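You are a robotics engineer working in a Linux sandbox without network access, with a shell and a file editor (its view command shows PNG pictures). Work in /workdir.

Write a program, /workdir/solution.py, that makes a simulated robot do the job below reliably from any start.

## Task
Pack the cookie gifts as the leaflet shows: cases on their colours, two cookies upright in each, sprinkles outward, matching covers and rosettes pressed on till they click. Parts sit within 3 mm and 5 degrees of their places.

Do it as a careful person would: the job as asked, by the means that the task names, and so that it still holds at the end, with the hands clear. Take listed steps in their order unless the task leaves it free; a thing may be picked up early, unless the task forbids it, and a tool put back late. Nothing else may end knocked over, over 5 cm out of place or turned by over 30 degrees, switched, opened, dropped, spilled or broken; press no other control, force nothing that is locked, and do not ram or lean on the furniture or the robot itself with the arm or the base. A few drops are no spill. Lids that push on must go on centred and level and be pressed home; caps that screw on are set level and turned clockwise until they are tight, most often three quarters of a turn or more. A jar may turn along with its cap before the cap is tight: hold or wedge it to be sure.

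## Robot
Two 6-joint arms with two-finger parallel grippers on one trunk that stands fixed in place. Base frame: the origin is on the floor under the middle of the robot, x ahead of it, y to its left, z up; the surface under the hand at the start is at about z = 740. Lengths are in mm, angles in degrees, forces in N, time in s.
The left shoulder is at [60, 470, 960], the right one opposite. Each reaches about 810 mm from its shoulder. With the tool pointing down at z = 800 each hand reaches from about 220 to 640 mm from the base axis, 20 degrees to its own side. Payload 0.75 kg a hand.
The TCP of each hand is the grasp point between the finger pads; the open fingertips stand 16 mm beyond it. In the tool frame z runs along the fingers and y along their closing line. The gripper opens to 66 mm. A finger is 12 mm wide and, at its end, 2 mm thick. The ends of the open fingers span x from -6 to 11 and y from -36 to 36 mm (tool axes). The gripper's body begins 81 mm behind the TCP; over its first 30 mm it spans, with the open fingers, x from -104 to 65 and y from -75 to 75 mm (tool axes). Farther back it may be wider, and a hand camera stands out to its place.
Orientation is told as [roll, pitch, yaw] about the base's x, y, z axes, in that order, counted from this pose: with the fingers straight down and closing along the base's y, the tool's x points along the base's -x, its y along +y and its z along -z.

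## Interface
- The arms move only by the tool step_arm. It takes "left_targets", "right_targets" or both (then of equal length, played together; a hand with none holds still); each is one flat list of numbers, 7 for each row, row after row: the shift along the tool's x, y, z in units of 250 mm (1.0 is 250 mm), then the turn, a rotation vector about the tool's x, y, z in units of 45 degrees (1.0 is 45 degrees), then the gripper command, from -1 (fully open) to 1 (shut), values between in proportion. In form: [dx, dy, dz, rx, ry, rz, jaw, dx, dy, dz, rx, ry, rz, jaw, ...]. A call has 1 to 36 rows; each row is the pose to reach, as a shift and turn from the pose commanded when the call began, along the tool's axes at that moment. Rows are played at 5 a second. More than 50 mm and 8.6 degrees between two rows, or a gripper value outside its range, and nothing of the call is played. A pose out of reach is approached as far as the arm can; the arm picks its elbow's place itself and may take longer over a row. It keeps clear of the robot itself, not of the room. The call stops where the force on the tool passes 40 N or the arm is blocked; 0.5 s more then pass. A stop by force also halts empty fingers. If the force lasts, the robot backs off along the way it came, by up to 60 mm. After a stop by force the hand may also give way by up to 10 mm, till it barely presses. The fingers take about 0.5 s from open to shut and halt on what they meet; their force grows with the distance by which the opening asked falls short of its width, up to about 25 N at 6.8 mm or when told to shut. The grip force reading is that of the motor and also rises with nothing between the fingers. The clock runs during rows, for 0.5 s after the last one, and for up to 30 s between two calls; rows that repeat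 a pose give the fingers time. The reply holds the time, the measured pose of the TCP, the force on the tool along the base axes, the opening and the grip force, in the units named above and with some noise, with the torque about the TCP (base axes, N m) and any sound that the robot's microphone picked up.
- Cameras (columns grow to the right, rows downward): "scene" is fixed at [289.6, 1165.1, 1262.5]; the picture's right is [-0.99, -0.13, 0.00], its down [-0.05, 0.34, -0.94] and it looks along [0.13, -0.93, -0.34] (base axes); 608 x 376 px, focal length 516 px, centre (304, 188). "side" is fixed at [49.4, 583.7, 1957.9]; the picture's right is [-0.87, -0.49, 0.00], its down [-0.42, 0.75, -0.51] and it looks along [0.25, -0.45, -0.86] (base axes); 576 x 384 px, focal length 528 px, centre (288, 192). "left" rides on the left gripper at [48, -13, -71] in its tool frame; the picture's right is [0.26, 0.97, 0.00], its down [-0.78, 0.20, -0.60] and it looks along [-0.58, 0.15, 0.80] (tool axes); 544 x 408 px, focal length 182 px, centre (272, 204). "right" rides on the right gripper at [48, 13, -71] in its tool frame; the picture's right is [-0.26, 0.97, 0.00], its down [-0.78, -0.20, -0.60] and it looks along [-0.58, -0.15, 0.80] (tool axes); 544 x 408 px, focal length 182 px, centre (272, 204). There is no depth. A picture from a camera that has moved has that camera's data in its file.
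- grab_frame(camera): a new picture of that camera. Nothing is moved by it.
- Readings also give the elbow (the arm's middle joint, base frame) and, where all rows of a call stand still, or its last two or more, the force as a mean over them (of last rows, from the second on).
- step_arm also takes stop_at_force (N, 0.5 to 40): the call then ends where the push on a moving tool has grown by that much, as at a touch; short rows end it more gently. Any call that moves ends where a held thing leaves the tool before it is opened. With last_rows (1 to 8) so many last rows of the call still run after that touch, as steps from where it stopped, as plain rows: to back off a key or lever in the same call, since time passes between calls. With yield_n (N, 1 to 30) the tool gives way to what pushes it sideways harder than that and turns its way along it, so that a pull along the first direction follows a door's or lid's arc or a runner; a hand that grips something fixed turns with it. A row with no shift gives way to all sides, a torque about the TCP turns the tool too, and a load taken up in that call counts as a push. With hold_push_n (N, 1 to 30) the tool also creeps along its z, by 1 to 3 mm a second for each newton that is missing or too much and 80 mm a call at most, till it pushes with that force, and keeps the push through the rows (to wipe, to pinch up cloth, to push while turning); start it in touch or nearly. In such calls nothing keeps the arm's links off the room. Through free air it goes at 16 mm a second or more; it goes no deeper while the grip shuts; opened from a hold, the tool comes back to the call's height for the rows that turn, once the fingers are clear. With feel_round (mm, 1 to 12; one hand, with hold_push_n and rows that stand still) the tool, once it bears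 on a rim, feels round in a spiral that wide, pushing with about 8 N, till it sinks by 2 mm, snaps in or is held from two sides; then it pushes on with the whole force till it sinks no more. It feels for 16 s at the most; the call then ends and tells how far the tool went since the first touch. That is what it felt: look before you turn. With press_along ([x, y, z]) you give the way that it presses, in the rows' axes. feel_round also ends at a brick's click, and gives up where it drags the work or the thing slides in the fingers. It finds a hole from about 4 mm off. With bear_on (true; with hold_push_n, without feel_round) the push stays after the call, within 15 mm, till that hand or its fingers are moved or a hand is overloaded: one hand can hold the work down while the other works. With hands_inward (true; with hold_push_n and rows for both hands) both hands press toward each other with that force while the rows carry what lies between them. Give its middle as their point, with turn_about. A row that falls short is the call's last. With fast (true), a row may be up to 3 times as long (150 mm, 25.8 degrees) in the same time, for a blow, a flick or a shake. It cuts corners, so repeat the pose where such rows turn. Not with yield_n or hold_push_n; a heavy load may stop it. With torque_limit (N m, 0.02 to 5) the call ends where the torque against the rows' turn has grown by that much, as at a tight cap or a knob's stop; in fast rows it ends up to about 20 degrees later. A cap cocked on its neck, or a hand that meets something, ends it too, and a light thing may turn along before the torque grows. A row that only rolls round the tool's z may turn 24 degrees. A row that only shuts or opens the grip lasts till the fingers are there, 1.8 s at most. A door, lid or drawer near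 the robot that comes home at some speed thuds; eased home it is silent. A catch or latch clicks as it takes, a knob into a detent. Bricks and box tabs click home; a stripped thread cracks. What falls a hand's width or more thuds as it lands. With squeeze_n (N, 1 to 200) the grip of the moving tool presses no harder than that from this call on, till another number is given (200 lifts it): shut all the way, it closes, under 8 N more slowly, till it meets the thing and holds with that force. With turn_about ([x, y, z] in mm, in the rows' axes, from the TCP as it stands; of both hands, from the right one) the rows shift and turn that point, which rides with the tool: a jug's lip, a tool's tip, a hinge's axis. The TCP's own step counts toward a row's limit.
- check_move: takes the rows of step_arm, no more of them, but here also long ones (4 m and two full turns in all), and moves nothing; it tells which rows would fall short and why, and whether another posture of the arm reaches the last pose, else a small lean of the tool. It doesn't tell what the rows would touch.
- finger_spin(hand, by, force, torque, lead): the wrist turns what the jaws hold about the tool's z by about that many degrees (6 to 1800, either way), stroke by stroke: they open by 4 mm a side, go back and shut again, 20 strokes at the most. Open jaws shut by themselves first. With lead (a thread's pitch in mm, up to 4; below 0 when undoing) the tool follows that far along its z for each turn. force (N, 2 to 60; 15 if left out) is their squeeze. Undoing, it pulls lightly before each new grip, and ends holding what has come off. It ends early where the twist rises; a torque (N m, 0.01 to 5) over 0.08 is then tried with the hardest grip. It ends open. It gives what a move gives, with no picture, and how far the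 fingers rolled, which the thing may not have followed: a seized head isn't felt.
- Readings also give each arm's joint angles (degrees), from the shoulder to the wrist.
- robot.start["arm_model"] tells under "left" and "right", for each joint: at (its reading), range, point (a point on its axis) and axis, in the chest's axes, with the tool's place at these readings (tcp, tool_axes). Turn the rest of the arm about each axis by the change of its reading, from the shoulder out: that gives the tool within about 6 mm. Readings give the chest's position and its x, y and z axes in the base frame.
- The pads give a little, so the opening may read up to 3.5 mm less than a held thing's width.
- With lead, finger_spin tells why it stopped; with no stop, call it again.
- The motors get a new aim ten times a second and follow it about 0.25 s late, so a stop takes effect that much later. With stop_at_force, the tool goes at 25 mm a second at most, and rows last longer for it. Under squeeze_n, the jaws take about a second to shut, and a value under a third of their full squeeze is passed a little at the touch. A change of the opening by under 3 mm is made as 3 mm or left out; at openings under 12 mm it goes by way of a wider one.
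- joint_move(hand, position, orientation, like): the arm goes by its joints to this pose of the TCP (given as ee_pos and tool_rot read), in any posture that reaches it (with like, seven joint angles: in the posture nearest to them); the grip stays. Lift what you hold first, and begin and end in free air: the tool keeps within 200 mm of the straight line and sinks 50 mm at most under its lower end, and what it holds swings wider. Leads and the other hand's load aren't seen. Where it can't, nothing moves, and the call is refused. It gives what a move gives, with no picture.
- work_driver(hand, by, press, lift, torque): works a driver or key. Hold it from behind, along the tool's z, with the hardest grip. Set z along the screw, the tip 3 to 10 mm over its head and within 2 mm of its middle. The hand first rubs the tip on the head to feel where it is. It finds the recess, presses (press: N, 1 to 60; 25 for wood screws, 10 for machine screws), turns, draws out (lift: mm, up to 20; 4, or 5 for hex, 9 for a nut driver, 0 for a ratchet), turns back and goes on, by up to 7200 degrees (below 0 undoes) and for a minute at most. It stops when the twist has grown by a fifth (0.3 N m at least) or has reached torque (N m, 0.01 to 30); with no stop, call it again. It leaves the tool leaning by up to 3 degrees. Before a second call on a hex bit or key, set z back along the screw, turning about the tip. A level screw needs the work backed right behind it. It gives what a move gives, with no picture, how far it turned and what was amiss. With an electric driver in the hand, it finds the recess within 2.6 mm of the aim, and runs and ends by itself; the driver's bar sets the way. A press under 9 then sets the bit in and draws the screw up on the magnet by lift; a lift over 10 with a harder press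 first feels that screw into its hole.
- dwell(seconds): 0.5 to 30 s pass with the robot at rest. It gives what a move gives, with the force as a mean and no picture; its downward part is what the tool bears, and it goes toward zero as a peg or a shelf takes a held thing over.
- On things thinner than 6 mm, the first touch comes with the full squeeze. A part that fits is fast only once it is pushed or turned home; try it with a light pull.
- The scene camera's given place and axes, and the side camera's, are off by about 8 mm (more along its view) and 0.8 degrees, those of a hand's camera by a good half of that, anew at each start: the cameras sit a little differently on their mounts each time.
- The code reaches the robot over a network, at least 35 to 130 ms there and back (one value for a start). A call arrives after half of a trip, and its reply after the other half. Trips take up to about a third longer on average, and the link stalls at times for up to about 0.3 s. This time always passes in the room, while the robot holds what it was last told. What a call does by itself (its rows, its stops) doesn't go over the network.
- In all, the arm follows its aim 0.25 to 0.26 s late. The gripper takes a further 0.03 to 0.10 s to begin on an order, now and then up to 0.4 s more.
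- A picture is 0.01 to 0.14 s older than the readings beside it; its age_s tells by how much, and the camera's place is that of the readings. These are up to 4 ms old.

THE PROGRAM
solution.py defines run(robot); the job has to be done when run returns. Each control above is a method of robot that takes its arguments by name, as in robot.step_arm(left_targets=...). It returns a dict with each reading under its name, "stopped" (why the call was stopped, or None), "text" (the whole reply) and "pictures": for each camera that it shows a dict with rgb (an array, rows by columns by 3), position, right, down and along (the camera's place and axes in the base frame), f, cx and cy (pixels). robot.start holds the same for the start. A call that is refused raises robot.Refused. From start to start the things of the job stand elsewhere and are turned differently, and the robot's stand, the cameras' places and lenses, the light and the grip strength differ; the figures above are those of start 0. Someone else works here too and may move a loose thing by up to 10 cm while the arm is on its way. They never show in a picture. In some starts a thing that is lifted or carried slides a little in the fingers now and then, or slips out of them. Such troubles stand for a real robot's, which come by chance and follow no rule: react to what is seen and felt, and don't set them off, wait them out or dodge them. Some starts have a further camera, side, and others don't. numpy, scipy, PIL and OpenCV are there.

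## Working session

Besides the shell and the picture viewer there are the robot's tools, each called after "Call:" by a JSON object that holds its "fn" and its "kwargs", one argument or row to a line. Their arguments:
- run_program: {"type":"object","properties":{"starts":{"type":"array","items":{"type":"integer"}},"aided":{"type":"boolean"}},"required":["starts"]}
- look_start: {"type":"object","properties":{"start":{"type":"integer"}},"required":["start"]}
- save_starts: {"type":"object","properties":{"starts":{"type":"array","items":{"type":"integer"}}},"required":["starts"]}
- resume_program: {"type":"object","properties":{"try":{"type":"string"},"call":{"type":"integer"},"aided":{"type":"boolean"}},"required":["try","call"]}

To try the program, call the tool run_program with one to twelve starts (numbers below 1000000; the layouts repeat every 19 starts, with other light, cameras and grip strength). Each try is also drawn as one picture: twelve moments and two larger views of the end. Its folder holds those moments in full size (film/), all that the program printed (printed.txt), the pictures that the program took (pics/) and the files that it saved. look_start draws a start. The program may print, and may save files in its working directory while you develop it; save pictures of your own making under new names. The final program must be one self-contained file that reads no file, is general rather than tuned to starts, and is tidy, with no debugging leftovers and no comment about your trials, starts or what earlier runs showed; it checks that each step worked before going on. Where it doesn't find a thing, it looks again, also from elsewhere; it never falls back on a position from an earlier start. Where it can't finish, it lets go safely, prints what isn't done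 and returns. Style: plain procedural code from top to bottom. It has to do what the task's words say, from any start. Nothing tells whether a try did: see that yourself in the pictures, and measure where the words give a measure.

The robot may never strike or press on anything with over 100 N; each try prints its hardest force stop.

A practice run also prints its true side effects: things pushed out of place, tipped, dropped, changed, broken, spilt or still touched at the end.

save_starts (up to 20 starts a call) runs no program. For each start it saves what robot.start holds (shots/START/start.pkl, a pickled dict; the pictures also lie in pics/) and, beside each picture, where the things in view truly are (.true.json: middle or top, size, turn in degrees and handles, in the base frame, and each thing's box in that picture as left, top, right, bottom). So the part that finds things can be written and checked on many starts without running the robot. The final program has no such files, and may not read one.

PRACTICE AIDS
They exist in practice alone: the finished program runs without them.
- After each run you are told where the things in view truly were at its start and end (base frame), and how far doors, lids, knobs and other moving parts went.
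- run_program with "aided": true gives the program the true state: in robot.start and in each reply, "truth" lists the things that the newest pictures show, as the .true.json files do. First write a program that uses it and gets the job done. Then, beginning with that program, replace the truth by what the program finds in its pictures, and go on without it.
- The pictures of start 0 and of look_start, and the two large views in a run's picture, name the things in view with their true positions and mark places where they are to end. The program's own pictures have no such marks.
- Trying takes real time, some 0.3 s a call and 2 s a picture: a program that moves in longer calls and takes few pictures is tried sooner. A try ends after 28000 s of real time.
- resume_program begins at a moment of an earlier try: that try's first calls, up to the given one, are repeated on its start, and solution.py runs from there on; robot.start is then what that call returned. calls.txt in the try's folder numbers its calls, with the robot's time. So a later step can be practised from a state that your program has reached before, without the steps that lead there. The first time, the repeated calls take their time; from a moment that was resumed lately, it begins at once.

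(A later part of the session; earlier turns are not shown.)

```bash
cd /workdir && cat src/c_shapes.py src/d_vision.py
```

```text
# ---------------------------------------------------------------- what the things look like
# A shape has edge points, convex solids that hide what is behind them, and coloured patches
# on its top. Its origin is the middle of its underside, and x is its long axis.

COLOURS = ("pink", "red", "teal")
TABLE_Z, BOARD_Z = 740.0, 748.0
BOARD_SIZE = (340.0, 860.0)
POCKET_X = {"pink": -92.0, "red": 0.0, "teal": 92.0}
POCKET_FLOOR, STAND_TOP = 11.0, 20.0
CASE_LEDGE, CASE_TOP, SLOT_Y, SLOT_FLOOR = 17.0, 24.2, 13.5, 3.0
COVER_TOP = 47.5
COOKIE_RADIUS, RACK_PITCH, RACK_COOKIE_Z = 27.0, 36.0, 32.0

# How red, green and blue rise across an edge toward its inner side; "any" takes every change.
CONTRAST = {"white": (0, .5, .5), "dark": (-.33, -.33, -.33), "wood": (.8, 0, -.8), "teal": (-1, .6, .4),
            "red": (1, -1, 0), "pink": (.2, -1, .8), "gold": (.5, 0, -1), "any": (0, 0, 0)}


def line(a, b, inward, contrast, spacing=3.5):
    a, b = np.array(a, float), np.array(b, float)
    count = max(2, round(norm(b - a) / spacing))
    return [np.r_[a + (b - a) * (k + 0.7) / (count + 0.4), unit(b - a), inward, CONTRAST[contrast]]
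            for k in range(count)]


def rectangle(length, width, z, contrast, inward=1, x=0.0, y=0.0, spacing=3.5):
    a, b, edges = length / 2, width / 2, []
    for s in (-1, 1):
        edges += line((x - a, y + s * b, z), (x + a, y + s * b, z), (0, -s * inward, 0), contrast, spacing)
        edges += line((x + s * a, y - b, z), (x + s * a, y + b, z), (-s * inward, 0, 0), contrast, spacing)
    return edges


def circle(radius, z, contrast, count):
    rays = [np.array([np.cos(a), np.sin(a), 0]) for a in np.arange(count) * 2 * np.pi / count]
    return [np.r_[radius * r + (0, 0, z), -r[1], r[0], 0, -r, CONTRAST[contrast]] for r in rays]


def box(length, width, bottom, top, x=0.0, y=0.0):
    return np.array(list(itertools.product((x - length / 2, x + length / 2), (y - width / 2, y + width / 2),
                                           (bottom, top))))


def walls(outer, inner, bottom, top, x=0.0):
    thick, middle = np.subtract(outer, inner) / 2, np.add(outer, inner) / 4
    return ([box(outer[0], thick[1], bottom, top, x, s * middle[1]) for s in (-1, 1)]
            + [box(thick[0], outer[1], bottom, top, x + s * middle[0]) for s in (-1, 1)])


def patches(colour, z, xs, ys):
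    return [(colour, z, x, y) for x in xs for y in ys]


def shape(edges, solids=(), marks=(), period=180):
    edges = np.array(edges)
    planes = [np.resize(np.unique(ConvexHull(s).equations.round(6), axis=0), (12, 4)) for s in solids]
    return dict(points=edges[:, :3], along=edges[:, 3:6], inward=edges[:, 6:9], contrast=edges[:, 9:],
                solids=np.reshape(planes, (-1, 12, 4)), patches=marks, period=period)


def board_shape():
    return shape(rectangle(*BOARD_SIZE, 0, "wood", spacing=10), [box(*BOARD_SIZE, -8, 0)])


def stand_shape():
    edges = rectangle(290, 84, STAND_TOP, "any", spacing=6) + rectangle(290, 84, 0, "dark", spacing=6)
    solids, marks = [box(290, 84, 0, POCKET_FLOOR)], []
    for colour, x in POCKET_X.items():
        edges += rectangle(73.2, 53.2, STAND_TOP, "any", x=x, spacing=4.5)
        edges += rectangle(73.2, 53.2, POCKET_FLOOR, colour, x=x, spacing=4.5)
        solids += walls((106, 84), (73.2, 53.2), 0, STAND_TOP, x)
        marks += patches(colour, 14, (x - 30, x, x + 30), (-20, 0, 20))
        marks += patches("wood", STAND_TOP, (x - 43, x, x + 43), (-33, 33))
    return shape(edges, solids, marks, 360)


def case_shape(colour):
    body, lip, hollow = (70.6, 50.7), (65, 45), (58, 38)
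    edges = rectangle(*lip, CASE_TOP, "white") + rectangle(*hollow, CASE_TOP, "white", -1)
    edges += rectangle(*lip, CASE_LEDGE, "white", spacing=5)
    edges += rectangle(*body, CASE_LEDGE, "any", spacing=5) + rectangle(*body, 0, "any", spacing=5)
    for s in (-1, 1):
        edges += line((-27, 8 * s, 19.8), (27, 8 * s, 19.8), (0, -s, 0), "white")
        for t in (-1, 1):
            corner = (s * body[0] / 2, t * body[1] / 2)
            edges += line((*corner, 0), (*corner, CASE_LEDGE), (-s, -t, 0), "any", 5)
    solids = walls(body, hollow, 0, CASE_LEDGE) + walls(lip, hollow, 0, CASE_TOP)
    solids += [box(58, 16, 0, 19.8), box(58, 38, 0, SLOT_FLOOR)]
    xs = (-24, -12, 0, 12, 24)
    marks = patches("white", 20, xs, (-4, 4)) + patches("white", 24, xs, (-21, 21))
    marks += patches("white", 24, (-31, 31), (-14, 0, 14)) + patches(colour, 20, xs, (-13.5, 13.5))
    marks += patches(colour, 17, xs, (-24.5, 24.5)) + patches(colour, 17, (-34.5, 34.5), (-14, 0, 14))
    return shape(edges, solids, marks)


def cover_shape(colour):
    a, b, rim = 35.5, 25.6, 8.6
    edges = circle(3, COVER_TOP + 4.5, "white", 10)
    for s in (-1, 1):
        edges += line((-a, 6 * s, COVER_TOP), (a, 6 * s, COVER_TOP), (0, -s, 0), colour)
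        edges += line((s * a, -6, COVER_TOP), (s * a, 6, COVER_TOP), (-s, 0, 0), "any", 2)
        for z, up in ((0, 1), (rim, -1)):
            edges += line((-a, s * b, z), (a, s * b, z), (0, 0, up), colour, 4.5)
        for t in (-1, 1):
            edges += line((s * a, 6 * t, rim), (s * a, 6 * t, COVER_TOP), (0, -t, 0), colour)
            for z, up in ((0, 1), (rim, -1)):
                edges += line((s * a, 7 * t, z), (s * a, b * t, z), (0, 0, up), colour)
    xs = (-31, -22, -13, 13, 22, 31)
    marks = patches(colour, 46, xs, (-3, 0, 3)) + patches("not " + colour, 46, xs, (-12, 12))
    marks += patches("white", 50, (0,), (-1, 0, 1))
    return shape(edges, [box(2 * a, 2 * b, 0, COVER_TOP)], marks)


def rack_shape():
    edges = rectangle(80, 110, 20, "any", spacing=5) + rectangle(80, 110, 0, "dark", spacing=5)
    marks = []
    for y in (-RACK_PITCH, 0, RACK_PITCH):
        edges += rectangle(56, 10, 20, "dark", y=y)
        marks += patches("icing", 50, (-16, -8, 0, 8, 16), (y,))
        marks += patches("wood", 20, (-35, 35), (y - 12, y + 12))
    return shape(edges, [box(80, 110, 0, 20)], marks)


def cookie_shape():
    """Upright, with its sprinkles toward +y."""
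    upright = pose((0, 0, COOKIE_RADIUS), (90, 0, 0))
    edges = []
    for side in (-1, 1):
        for e in circle(COOKIE_RADIUS - 1, 4 * side, "any", 44):
            ways = np.array([e[3:6], e[6:9] - (0, 0, side)]) @ upright[:3, :3].T
            edges.append(np.r_[carry(upright, e[:3]), ways.ravel(), e[9:]])
    hull = [carry(upright, e[:3]) for side in (-1, 1) for e in circle(COOKIE_RADIUS - 1, 3.9 * side, "any", 10)]
    marks = patches("icing", 50, (-16, -8, 0, 8, 16), (-1.5, 1.5)) + patches("not icing", 50, (-12, 0, 12), (-11, 11))
    return shape(edges, [np.array(hull)], marks)


def rosette_shape():
    edges = circle(16, 5, "gold", 40) + circle(3.75, 15, "any", 12)
    hull = [e[:3] for e in circle(15, 0, "any", 5) + circle(9, 14, "any", 5)]
    marks = [("gold", 8, *e[:2]) for e in circle(12, 0, "any", 12) + circle(6, 0, "any", 6)]
    marks += [("not gold", 4, *e[:2]) for e in circle(24, 0, "any", 12)]
    return shape(edges, [np.array(hull)], marks, 7.5)


FINGER_EDGES = (((8.39, 0.21, 16.39), (2.96, 0.08, 16.15), (0, 0, -1)),
                ((-2.87, 0.48, 12.15), (-21.48, 5.62, -39.94), (1, 0, 0)),
                ((9.16, 4.53, 11.36), (16.2, 19.17, -22.88), (-1, 0, 0)),
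                ((8.27, 0.71, -21.99), (9.45, 6.65, -40.72), (1, 0, 0)),
                ((1.77, 6.15, -55.92), (12.71, 7.67, -55.52), (0, 0, -1)),
                ((-18.6, 7.77, -59.09), (-18.65, 7.8, -63.67), (1, 0, 0)))
FINGER_HULL = np.array([(-3, -0.7, 17.5), (9.5, -0.7, 17.5), (-3, 3.5, 17.5), (9.5, 3.5, 17.5),
                        (-33, 6, -66), (22, 6, -66), (-33, 42, -66), (28, 42, -66)])


def fingers_shape(width):
    """Both fingers at this opening, in the tool's frame."""
    edges, solids = [], []
    for s in (-1, 1):
        flip, half = np.array([1, s, 1]), np.array([0, width / 2, 0])
        for a, b, inward in FINGER_EDGES:
            edges += line((a + half) * flip, (b + half) * flip, inward, "dark", 1.2)
        solids.append((FINGER_HULL + half) * flip)
    return shape(edges), shape(edges, solids)["solids"]


# ---------------------------------------------------------------- fitting shapes to pictures

BOARD_COLOUR = np.array([200.0, 165.0, 120.0])


def look(hand):
    """A new view from this hand's camera."""
    arm = ARM[hand]
    picture = ROBOT["link"].grab_frame(camera=hand)["pictures"][hand]
    return dict(hand=hand, q=inverse(hand, camera_pose(picture) @ inv(arm["given_mount"])),
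                image=np.asarray(picture["rgb"], np.float32) * arm["gain"].astype(np.float32),
                focal=picture["f"], centre=np.array([picture["cx"], picture["cy"]]) - 0.5,
                fingers=fingers_shape(arm["width"]))


def view_tool(view):
    return forward(view["hand"], view["q"] + ARM[view["hand"]]["offset"])


def view_camera(view):
    return view_tool(view) @ ARM[view["hand"]]["mount"]


def project(view, points):
    return points[..., :2] / np.maximum(points[..., 2:], 1e-3) * view["focal"] + view["centre"]


def in_picture(view, points, margin=3):
    pixels = project(view, points)
    size = np.array(view["image"].shape[1::-1])
    return (points[..., 2] > 15) & np.all((pixels > margin) & (pixels < size - 1 - margin), -1)


def hidden(points, solids):
    """Which points (camera frame) lie behind one of the solids (planes in the camera frame)."""
    slope = (points @ solids[..., :3].reshape(-1, 3).T).reshape(len(points), *solids.shape[:2])
    reach = -(solids[..., 3] + 0.1) / np.where(abs(slope) < 1e-9, 1e-9, slope)
    enter = np.where(slope < 0, reach, 0).max(2, initial=0)
    leave = np.where(slope < 0, 1, reach).min(2, initial=1)
    return (enter < leave).any(1)


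def blockers(view, things):
    """The solids of the fingers and of these things, in the view's camera frame."""
    camera = view_camera(view)
    return np.concatenate([view["fingers"][1] @ ARM[view["hand"]]["mount"]]
                          + [t["shape"]["solids"] @ inv(t["pose"]) @ camera for t in things])


def finger_mask(view):
    if "mask" not in view:
        height, width = view["image"].shape[:2]
        grid = np.stack(np.meshgrid(np.arange(1.5, width, 4), np.arange(1.5, height, 4)), -1)
        rays = np.c_[(grid.reshape(-1, 2) - view["centre"]) / view["focal"], np.ones(grid.size // 2)]
        mask = hidden(rays * 500, blockers(view, [])).reshape(grid.shape[:2])
        view["mask"] = cv2.resize(mask.astype(np.float32), (width, height))
    return view["mask"]


def sample(image, pixels):
    pixels = pixels.astype(np.float32)
    return cv2.remap(image, pixels[..., 0], pixels[..., 1], cv2.INTER_LINEAR, borderMode=cv2.BORDER_REPLICATE)


def outline(view, form, seen, solids):
    """The visible edge points of a shape at a pose in the camera frame: numbers, pixels, normals."""
    points = carry(seen, form["points"])
    ids = np.flatnonzero(in_picture(view, points))
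    ids = ids[~hidden(points[ids], np.concatenate([solids, form["solids"] @ inv(seen)]))]
    pixels = project(view, points[ids])
    along, inward = (project(view, points[ids] + 0.1 * form[key][ids] @ seen[:3, :3].T) - pixels
                     for key in ("along", "inward"))
    normals = unit(along[:, ::-1] * (-1, 1))
    return ids, pixels, normals * np.where(np.sum(inward * normals, 1) < 0, -1, 1)[:, None]


def find_edges(view, contrast, pixels, normals, radius):
    """How far along each normal the best matching edge lies; NaN where there is none."""
    step = max(0.5, radius / 16)
    count = int(round(radius / step)) + 2
    offsets = np.arange(-count, count + 1) * step
    spots = pixels[:, None] + offsets[:, None] * normals[:, None]
    across = normals[:, None, ::-1] * (-1, 1) * max(1, step)
    values = sum(sample(view["image"], spots + k * across) for k in (-1, 0, 1)) / 3
    change = values[:, 4:] - values[:, :-4]
    strength = np.where(contrast.any(1)[:, None], np.sum(change * contrast[:, None], 2), 0.58 * norm(change))
    strength /= values.mean((1, 2))[:, None] + 25
    if radius > 12 and view.get("masked", True):
        covered = sample(finger_mask(view), spots)
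        strength *= (covered[:, 4:] + covered[:, :-4]) < 0.01
    low, mid, high, offsets = strength[:, :-2], strength[:, 1:-1], strength[:, 2:], offsets[3:-3]
    peaks = np.where((mid > low) & (mid >= high) & (mid > 0.06), np.minimum(mid, 0.35), 0)
    best = np.arange(len(pixels)), np.argmax(peaks * np.exp(-0.85 * (offsets / radius) ** 2), 1)
    between = (low[best] - high[best]) / np.minimum(low[best] - 2 * mid[best] + high[best], -1e-9)
    return np.where(peaks[best] > 0, offsets[best[1]] + 0.5 * step * between, np.nan)


def match(view, form, seen, solids, radius):
    """Edge offsets of a shape (pixels), and how they change with a twist of the shape."""
    ids, pixels, normals = outline(view, form, seen, solids)
    if not len(ids):
        return np.zeros(0), np.zeros((0, 6))
    points = carry(seen, form["points"][ids])
    pull = np.c_[normals, -np.sum(normals * points[:, :2], 1) / points[:, 2]] * view["focal"] / points[:, 2:]
    pull = pull @ seen[:3, :3]
    return (find_edges(view, form["contrast"][ids], pixels, normals, radius),
            np.c_[pull, np.radians(np.cross(form["points"][ids], pull))])


def adjust(sightings, poses_of, spread, radii, x=None):
    """Fits the unknowns x (expected 0, give or take spread) to the edges in the pictures.

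    sightings lists (view, shape, hiding solids); poses_of(x) gives each shape's pose in its camera's
    frame. Returns x, its covariance, and for each sighting how many edge points fit and are in view.
    """
    x = np.zeros(len(spread)) if x is None else x.copy()
    prior = np.diag(1 / np.square(spread))
    for radius in radii:
        poses = np.array(poses_of(x))
        steps = np.array([np.linalg.inv(poses) @ poses_of(x + 0.01 * e) for e in np.eye(len(x))])
        chain = np.concatenate([steps[..., :3, 3], np.degrees(steps[..., [2, 0, 1], [1, 2, 0]])], -1) / 0.01
        found = [match(view, form, seen, solids, radius) for (view, form, solids), seen in zip(sightings, poses)]
        offsets = np.concatenate([f[0] for f in found])
        slopes = np.concatenate([f[1] @ chain[:, k].T for k, f in enumerate(found)])
        good, step = ~np.isnan(offsets), np.zeros(len(x))
        for scale in radius * np.array([0.6, 0.4, 0.25, 0.18]):
            rest = offsets[good] - slopes[good] @ step
            weighed = slopes[good].T / (1 + (rest / scale) ** 2) ** 2 / (2.5 * scale) ** 2
            information = weighed @ slopes[good] + prior
            step = np.linalg.solve(information, weighed @ offsets[good] - prior @ x)
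        x += step
    fits = [(np.sum(abs(f[0] - f[1] @ chain[:, k].T @ step) < 1.0), len(f[0])) for k, f in enumerate(found)]
    return x, np.linalg.inv(information), np.array(fits)


# ---------------------------------------------------------------- calibration

def calibrate_mount(hand, view):
    """Finds the camera's true place on the hand from the outline of the fingers."""
    form, given = view["fingers"][0], ARM[hand]["given_mount"]
    spread = np.array([3, 3, 6, 0.35, 0.35, 0.35])
    sighting, results = [(dict(view, masked=False), form, np.zeros((0, 12, 4)))], []
    for start in itertools.product((-4, 0, 4), (-4, 0, 4), (-7, 0, 7), (0,), (0,), (0,)):
        x, _, fits = adjust(sighting, lambda x: [inv(given @ twist(x))], spread, (24, 12, 6, 3, 2.5),
                            np.array(start, float))
        results.append((fits[0, 0], list(x)))
    ARM[hand]["mount"] = ARM[hand]["finger_mount"] = given @ twist(max(results)[1])
    return max(results)


def nudged(thing, step):
    """The thing's pose after a small step in its free directions."""
    full = np.zeros(6)
    full[thing["free"]] = step
    return thing["pose"] @ twist(full)


def calibrate_arms(views, things, radii, slack):
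    """Fits the joint offsets of both arms and the poses of these things to all views at once."""
    arm_spread = np.array([1.5, 1.5, 1.5, 3, 3, 3, 0.3, 0.3, 0.3, 0.15, 0.15, 0.15])
    spread = np.concatenate([arm_spread, arm_spread] + [np.array(slack)[t["free"]] for t in things])
    cuts = np.cumsum([12, 12] + [len(t["free"]) for t in things])[:-1]
    sightings = [(v, t["shape"], blockers(v, [o for o in things if o is not t])) for v in views for t in things]

    def poses_of(x):
        parts = np.split(x, cuts)
        arms = dict(zip(HANDS, parts))
        places = [nudged(t, step) for t, step in zip(things, parts[2:])]
        cameras = [forward(v["hand"], v["q"] + arms[v["hand"]][:6]) @ ARM[v["hand"]]["finger_mount"]
                   @ twist(arms[v["hand"]][6:]) for v in views]
        return [inv(camera) @ place for camera in cameras for place in places]

    x = np.zeros(len(spread))
    for k, hand in enumerate(HANDS):
        x[12 * k:12 * k + 12] = np.r_[ARM[hand]["offset"], untwist(inv(ARM[hand]["finger_mount"]) @ ARM[hand]["mount"])]
    x, _, fits = adjust(sightings, poses_of, spread, radii, x)
    parts = np.split(x, cuts)
    for hand, part in zip(HANDS, parts):
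        ARM[hand].update(offset=part[:6], mount=ARM[hand]["finger_mount"] @ twist(part[6:]))
    for thing, step in zip(things, parts[2:]):
        thing["pose"] = nudged(thing, step)
    return fits.reshape(len(views), len(things), 2)


def board_colour(view, board):
    """The colour of the board's lit parts in this view."""
    grid = np.stack(np.meshgrid(np.arange(-160, 161, 8), np.arange(-420, 421, 8), 0), -1).reshape(-1, 3)
    points = carry(inv(view_camera(view)) @ board["pose"], grid)
    pixels = project(view, points[in_picture(view, points)])[None]
    colours = sample(view["image"], pixels)[0][sample(finger_mask(view), pixels)[0] < 0.01]
    return np.median(colours[colours[:, 0] >= np.percentile(colours[:, 0], 40)], 0)
```

```bash
cd /workdir && cat src/e_search.py src/f_scene.py dev/rec.py dev/xlib.py dev/x3.py dev/mkres.py dev/calls.py
```

```text
# ---------------------------------------------------------------- searching for things

def ramp(value, zero, one):
    return np.clip((value - zero) / (one - zero), 0, 1)


def colour_map(view, colour):
    """How much each pixel looks like this colour, from 0 to 1."""
    if "colours" not in view:
        r, g, b = cv2.split(cv2.GaussianBlur(view["image"], (0, 0), 0.6) + 4)
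        hue = (g - b) / (abs(r - np.minimum(g, b)) + 2)
        rose = ramp(hue, 0.36, 0.22) * ramp(g / r, 0.92, 0.82) * ramp(r, 35, 55)
        view["colours"] = dict(
            white=ramp(np.minimum(b, g) / r, 0.7, 0.82) * ramp(g, 90, 140) * ramp(b / r, 1.2, 1.08),
            teal=ramp(g / r, 1.02, 1.15) * ramp(b / g, 1.08, 1.0),
            pink=rose * ramp(b / r, 0.3, 0.55), red=rose * ramp(b / r, 0.72, 0.45), rose=rose,
            wood=ramp(hue, 0.2, 0.33) * ramp(g / r, 0.92, 0.86),
            icing=ramp(g / r, 0.85, 0.91) * ramp(b / g, 0.95, 0.88) * ramp(g, 110, 150),
            gold=ramp(b / r, 0.46, 0.34) * ramp(g / r, 0.45, 0.6))
    return 1 - view["colours"][colour[4:]] if colour.startswith("not ") else view["colours"][colour]


def plan_view(views, colour, z, corner, size, cell):
    """The colour map of a level plane, seen from above and averaged over the views."""
    total, weight = np.full(size[::-1], 0.003, np.float32), np.full(size[::-1], 0.01, np.float32)
    for view in views:
        plane = (inv(view_camera(view)) @ shift(*corner, z))[:3, [0, 1, 3]] * (cell, cell, 1)
        lens = np.array([[view["focal"], 0, view["centre"][0]], [0, view["focal"], view["centre"][1]], [0, 0, 1]])
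        depth = plane[2, 0] * np.arange(size[0]) + plane[2, 1] * np.arange(size[1])[:, None] + plane[2, 2]
        value, clear = (cv2.warpPerspective(image, lens @ plane, size, flags=cv2.INTER_LINEAR | cv2.WARP_INVERSE_MAP)
                        for image in (colour_map(view, colour), 1 - finger_mask(view)))
        clear *= (depth > 20) * (250 / np.maximum(depth, 120)) ** 2
        total += value * clear
        weight += clear
    return total / weight


def likely_places(views, form, centre, half, z, count):
    """The level poses within centre +- half at which the shape's patches match best."""
    cell = 2.5
    margin = int(max(np.hypot(x, y) for _, _, x, y in form["patches"]) / cell) + 2
    inner = (2 * np.array(half) / cell).astype(int)
    corner, size = np.subtract(centre, half) - margin * cell, tuple(int(n) for n in inner + 2 * margin)
    maps = {key: plan_view(views, key[0], z + key[1], corner, size, cell) for key in {p[:2] for p in form["patches"]}}
    yaws = np.arange(0, form["period"], min(7.5, 115 / margin))
    best, best_yaw = np.zeros(inner[::-1], np.float32), np.zeros(inner[::-1])
    for yaw in yaws:
        spots = np.round(carry(spin(z=yaw), [(*p[2:], 0) for p in form["patches"]]) / cell).astype(int) + margin
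        score = sum(maps[p[:2]][j:j + inner[1], i:i + inner[0]] for p, (i, j, _) in zip(form["patches"], spots))
        best_yaw[score > best] = yaw
        best = np.maximum(best, score)
    places = []
    for _ in range(count):
        j, i = np.unravel_index(np.argmax(best), best.shape)
        places.append((best[j, i] / len(form["patches"]),
                       level(*(corner + (np.array([i, j]) + margin) * cell), z, best_yaw[j, i])))
        cv2.circle(best, (int(i), int(j)), 6, 0, -1)
    return places


def refine(views, thing, others, reach=6.0, spread=(8, 8, 4, 6, 6, 10)):
    """The thing's pose fitted to its edges, the share of them that fit, and how many were in view."""
    sightings = [(view, thing["shape"], blockers(view, others)) for view in views]
    eyes = [inv(view_camera(view)) for view in views]
    depth = min(norm(carry(eye, thing["pose"][:3, 3])) for eye in eyes)
    radius = max(3.0, reach * views[0]["focal"] / depth)
    x, covariance, fits = adjust(sightings, lambda x: [eye @ nudged(thing, x) for eye in eyes],
                                 np.array(spread)[thing["free"]], np.geomspace(radius, 2.5, 5))
    fit, seen = fits.sum(0)
    return dict(pose=nudged(thing, x), share=fit / max(seen, 1), seen=seen, doubt=np.sqrt(np.diag(covariance)))


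# ---------------------------------------------------------------- the scene

THINGS = {}
FLAT, ANY_WAY = [0, 1, 5], [0, 1, 2, 3, 4, 5]       # the directions in which a thing may have moved
SAFE_Z = 915.0
# Where the left hand looks from: position, yaw, lean and the way it leans. The right hand mirrors it.
SURVEY = ((430, 200, 990, 60, 10, 0), (330, 330, 1000, 0, -10, 0), (540, 420, 1000, 0, 12, 0),
          (440, 120, 1010, 0, 3, -40), (540, 100, 960, -85, 20, -40), (400, 60, 980, -120, 5, -50))


def leaning(x, y, z, yaw, lean=0.0, toward=0.0):
    """A tool pose whose fingers point down and by lean toward the given bearing."""
    return pose((x, y, z), carry(spin(z=toward), (0, -lean, 0))) @ spin(z=yaw) @ DOWN


def pulled_in(hand, T):
    """The pose, drawn level toward the shoulder as far as the arm's reach demands."""
    d = wrist_of(T) - SHOULDER[hand]
    excess = norm(d[:2]) - np.sqrt(REACH ** 2 - d[2] ** 2)
    return shift(*(-max(excess, 0) * unit(d[:2]))) @ T


def travel(hand, goal):
    """Moves to a pose by way of a height that clears everything, once the other hand is away."""
    other = HANDS[1 - HANDS.index(hand)]
    if SIDE[other] * tool_pose(other)[1, 3] < 400 and abs(goal[1, 3]) < 400:
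        travel(other, leaning(260, SIDE[other] * 490, 1000, 0))
    start = tool_pose(hand)
    far, turned = apart(start, goal)
    over = [pulled_in(hand, shift(z=SAFE_Z - T[2, 3]) @ T) for T in (start, goal) if T[2, 3] < SAFE_Z - 10]
    return move(hand, *(over if far > 25 or turned > 15 else []), goal)


def add_thing(name, kind, form, place, colour=None):
    THINGS[name] = dict(name=name, kind=kind, colour=colour, shape=form, pose=place,
                        free=FLAT if kind in ("board", "stand", "rack", "case") else ANY_WAY)
    return THINGS[name]


def others(*things):
    return [t for t in THINGS.values() if t["kind"] != "board" and all(t is not u for u in things)]


def survey():
    """Looks over the table with both hands, calibrates the arms on it and returns the views."""
    views = []
    for hand in HANDS:
        s = SIDE[hand]
        for x, y, z, yaw, lean, toward in SURVEY:
            travel(hand, leaning(x, s * y, z, s * yaw, lean, s * toward))
            views.append(look(hand))
        calibrate_mount(hand, views[-1])
    board = add_thing("board", "board", board_shape(), level(450, 20, BOARD_Z, 0))
    for radii in ((90, 90, 60, 60, 40, 40, 25, 15), (15, 8, 4, 2.5)):
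        calibrate_arms(views, [board], radii, (40, 80, 0, 0, 0, 2))
    for hand in HANDS:
        own = [view for view in views if view["hand"] == hand]
        gain = BOARD_COLOUR / np.median([board_colour(view, board) for view in own], 0)
        ARM[hand]["gain"] = ARM[hand]["gain"] * gain
        for view in own:
            view["image"] *= gain.astype(np.float32)
    return views


def find_all(views):
    def places(form, count):
        return likely_places(views, form, THINGS["board"]["pose"][:2, 3], (260, 560), BOARD_Z, count)

    def best(form, free):
        fits = [(score + f["share"], f["pose"]) for score, place in places(form, 3)
                for f in [refine(views, dict(shape=form, pose=place, free=free), [])]]
        return max(fits, key=lambda f: f[0])[1]

    add_thing("stand", "stand", stand_shape(), best(stand_shape(), FLAT))
    for k, (_, place) in enumerate(places(rack_shape(), 2)):
        add_thing(f"rack {k}", "rack", rack_shape(), place)
    for colour in COLOURS:
        add_thing(colour + " case", "case", case_shape(colour), places(case_shape(colour), 1)[0][1], colour)
    calibrate_arms(views, list(THINGS.values()), (8, 5, 3, 2.5, 2.5), (10, 10, 0, 0, 0, 5))
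    for colour in COLOURS:
        add_thing(colour + " cover", "cover", cover_shape(colour), best(cover_shape(colour), ANY_WAY), colour)
    for k, (_, place) in enumerate(places(rosette_shape(), 3)):
        add_thing(f"rosette {k}", "rosette", rosette_shape(), place)
    for k in range(6):
        rack = THINGS[f"rack {k // 3}"]["pose"]
        rack = rack @ spin(z=180 * (rack[0, 1] > 0))
        add_thing(f"cookie {k}", "cookie", cookie_shape(), rack @ shift(0, (k % 3 - 1) * RACK_PITCH, 5))


# ======== development wrapper
import pickle as _pk, copy as _cp, time as _tm, builtins as _bi, traceback as _tb
_LOG=[]; _SNAP={}; _TXT=[]
def say(*a): _TXT.append('[%d] '%len(_LOG)+' '.join(str(x) for x in a))
class _Rec:
    def __init__(s,r): s._r=r; s.start=r.start; s.Refused=r.Refused
    def __getattr__(s,n):
        def f(**kw):
            try: r=getattr(s._r,n)(**kw)
            except s.Refused as e:
                _LOG.append((n,kw,{'refused':str(e)})); raise
            d={k:v for k,v in r.items() if k!='pictures'}; d['pictures']={c:{k:v for k,v in p.items() if k!='rgb'} for c,p in r.get('pictures',{}).items()}
            _LOG.append((n,kw,d))
            if 'truth' in r: ROBOT['truth']=r['truth']
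            return r
        return f
def snap(tag):
    _SNAP[len(_LOG)]=(tag,_pk.dumps({k:globals()[k] for k in STATE_NAMES if k in globals()}))
STATE_NAMES=['ARM','THINGS','WORK']
_main=run
def run(robot):
    np.set_printoptions(precision=2,suppress=True,linewidth=200)
    ROBOT['truth']=robot.start.get('truth')
    try: _main(_Rec(robot))
    except Exception: print(_tb.format_exc()[-900:])
    finally:
        st={k:v for k,v in robot.start.items() if k!='pictures'}; st['pictures']={c:{k:v for k,v in p.items() if k!='rgb'} for c,p in robot.start.get('pictures',{}).items()}
        _pk.dump(dict(start=st,log=_LOG,snap=_SNAP),open('log.pkl','wb')); open('say.txt','w').write('\n'.join(_TXT)+'\n')

def settle(hand,T,tol=0.6,tries=5):
    for k in range(tries):
        move(hand,T); e=(tool_pose(hand)@shift(3,0,25))[:3,3]-(T@shift(3,0,25))[:3,3]
        if norm(e[:2])<tol and abs(e[2])<1.5: break
    say('settle',k+1,e); return e
def grip(z,flip,lean,x=0,y=0): return shift(x,y,z+5.5*abs(np.sin(np.radians(lean))))@spin(z=flip)@spin(y=lean)@DOWN@shift(-3,0,-16)
def update(hand,t,**kw):
    v=look(hand); f=refine([v],t,others(t),**kw); say('update',t['name'],untwist(inv(t['pose'])@f['pose']),'share %.2f'%f['share'],f['seen']); t['pose']=f['pose']; return v
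def choose(hands,pick,places,z,back=55):
    best=None
    for hand in hands:
      for flip in(0,180):
        for lean in range(-45,46,3):
            g=grip(z,flip,lean)
            for pl in places:
                if all(reachable(hand,P@g@shift(z=-b)) for P in(pick,pl) for b in(0,back)):
                    c=abs(lean)+.01*abs(inverse(hand,pick@g)[5]-inverse(hand,pl@g)[5])
                    if best is None or c<best[0]: best=(c,hand,g,pl,flip,lean)
    say('choose',best[1],best[4:]); return best[1:4]
def st(tag,hand,r,goal=None):
    say(tag,'w',r[hand+'_width'],'gf',r[hand+'_grip_force'],'F',r[hand+'_ft_force'],r['stopped'],'' if goal is None else ('err',(tool_pose(hand)[:3,3]-goal[:3,3]).round(1).tolist()),[k+':'+str(r[k]) for k in r if 'sound' in k or 'heard' in k])
def tru(name,near=None):
    ts=[t for t in (ROBOT['truth'] or []) if all(w in t['name'] for w in name.split())]
    if near is not None: ts=sorted(ts,key=lambda t:norm(np.array(t['centre'][:2])-near[:2,3]))[:1]
    say('   truth',[(t['centre'],t['yaw'],t['tilt'],t['foot_top_z']) for t in ts])
def take(hand,t,g,opening,squeeze):
    ARM[hand]['jaw']=opening
    travel(hand,t['pose']@g@shift(z=-55)); update(hand,t)
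    move(hand,t['pose']@g@shift(z=-28),stride=12); update(hand,t)
    move(hand,t['pose']@g,stride=10); settle(hand,t['pose']@g,1.0,3); look(hand)
    r=set_jaw(hand,0,squeeze_n=squeeze); st('shut',hand,r,t['pose']@g); t['held']=inv(tool_pose(hand))@t['pose']
    r=move(hand,shift(z=45)@tool_pose(hand),stride=10); st('lift',hand,r); inhand(hand,t)
def inhand(hand,t,fit=None):
    t['pose']=tool_pose(hand)@t['held']; v=look(hand)
    f=refine([v],dict(t,free=ANY_WAY),[],4,(3,1.5,3,2,4,2)); say('inhand',untwist(inv(t['pose'])@f['pose']),'share %.2f'%f['share'],f['seen'],f['doubt'])
    if t['kind'] in('case','cover'): t['pose']=f['pose']; t['held']=inv(view_tool(v))@f['pose']
    return v
def over(hand,t,base,rel,h):
    travel(hand,shift(z=h+25)@base['pose']@rel@inv(t['held']))
    for hh in (h+8,h+2):
        v=inhand(hand,t); f=refine([v],base,others(base)); say('base',untwist(inv(base['pose'])@f['pose']),'share %.2f'%f['share'],f['seen'],f['doubt']); base['pose']=f['pose']
        G=base['pose']@rel@inv(t['held']); move(hand,shift(z=hh)@G,stride=8)
    settle(hand,shift(z=h+2)@G); look(hand); return G
def reshape(t): t['shape']=globals()[t['kind']+'_shape'](*([t['colour']] if t['colour'] else []))

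def run(robot):
    resume(robot)
    for h,names in(('left',(5,4,3)),('right',(2,1,0))):
      for i,k in enumerate(names):
        K=THINGS[f'cookie {k}']; K['free']=FLAT; g=grip(38,180 if h=='left' else 0,0); ARM[h]['jaw']=22
        travel(h,K['pose']@g@shift(z=-30)); update(h,K); move(h,K['pose']@g,stride=10); settle(h,K['pose']@g,0.7,4); G=K['pose']@g
        def dw(tag,r):
            say(tag,r[h+'_width'],r[h+'_grip_force'],r.get('heard','')); return 'heard' in r
        if i==0:
            for w in(8.5,8,7.5,7,7,6.5,6,5.5,5,4.5):
                set_jaw(h,13)
                if dw(w,set_jaw(h,w)): break
        if i==1:
            for w in(7,7,6.5,6.5,6):
                set_jaw(h,22)
                if dw(w,set_jaw(h,w)): break
        if i==2:
            set_jaw(h,13); dw(7,set_jaw(h,7)); look(h); tru('gift cookie',G)
            dw('lift',move(h,shift(z=60)@G,stride=10)); look(h); tru('gift cookie',G)
            dw('swing',move(h,shift(-60,0,120)@G@spin(z=120*SIDE[h]),shift(z=40)@G)); look(h); tru('gift cookie',G)
            settle(h,shift(z=18)@G)
            for z in(-8,0,2,4,6,9):
                r=move(h,shift(z=-z)@G,stride=3,free=False); st('push %d'%z,h,r,G)
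                if 'heard' in r: break
            look(h); tru('gift cookie',G)
        set_jaw(h,22); move(h,shift(z=40)@G)
import sys,pickle,base64,zlib
D=pickle.load(open(f'/workdir/runs/{sys.argv[1]}/log.pkl','rb')); base=len(open(f'/workdir/runs/{sys.argv[1]}/calls.txt').read().strip().split('\n'))-len(D['log'])
print({k+base:v[0] for k,v in D['snap'].items()})
if len(sys.argv)>2:
    b=base64.b64encode(zlib.compress(D['snap'][int(sys.argv[2])-base][1])).decode()
    open('/workdir/dev/state.py','w').write(f'''
def resume(robot):
    import pickle,base64,zlib
    ROBOT['link']=robot
    for k,v in pickle.loads(zlib.decompress(base64.b64decode("{b}"))).items(): globals()[k].update(v)
    if 'reshape' in globals():
        for t in THINGS.values(): reshape(t)
''')
import pickle,sys,numpy as np
D=pickle.load(open(f'/workdir/runs/{sys.argv[1]}/log.pkl','rb')); t=0
for i,(n,k,r) in enumerate(D['log']):
    if int(sys.argv[2])<=i+1<=int(sys.argv[3]) and n!='grab_frame':
        h=k.get('hand') or [x for x in k if 'targets' in x][0][:-8] if n!='dwell' else sys.argv[4]; rows=np.reshape(k.get(h+'_targets',[0]*7),(-1,7))
        print(i+1,n[:5],h[0],len(rows),'ask %.1f'%((1-rows[-1,6])*33),'dt %.1f'%(r['time']-t),r[h+'_ee_pos'],'w',r[h+'_width'],'gf',r[h+'_grip_force'],r.get('heard',''),r['stopped'] or '')
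    t=r.get('time',t)
```

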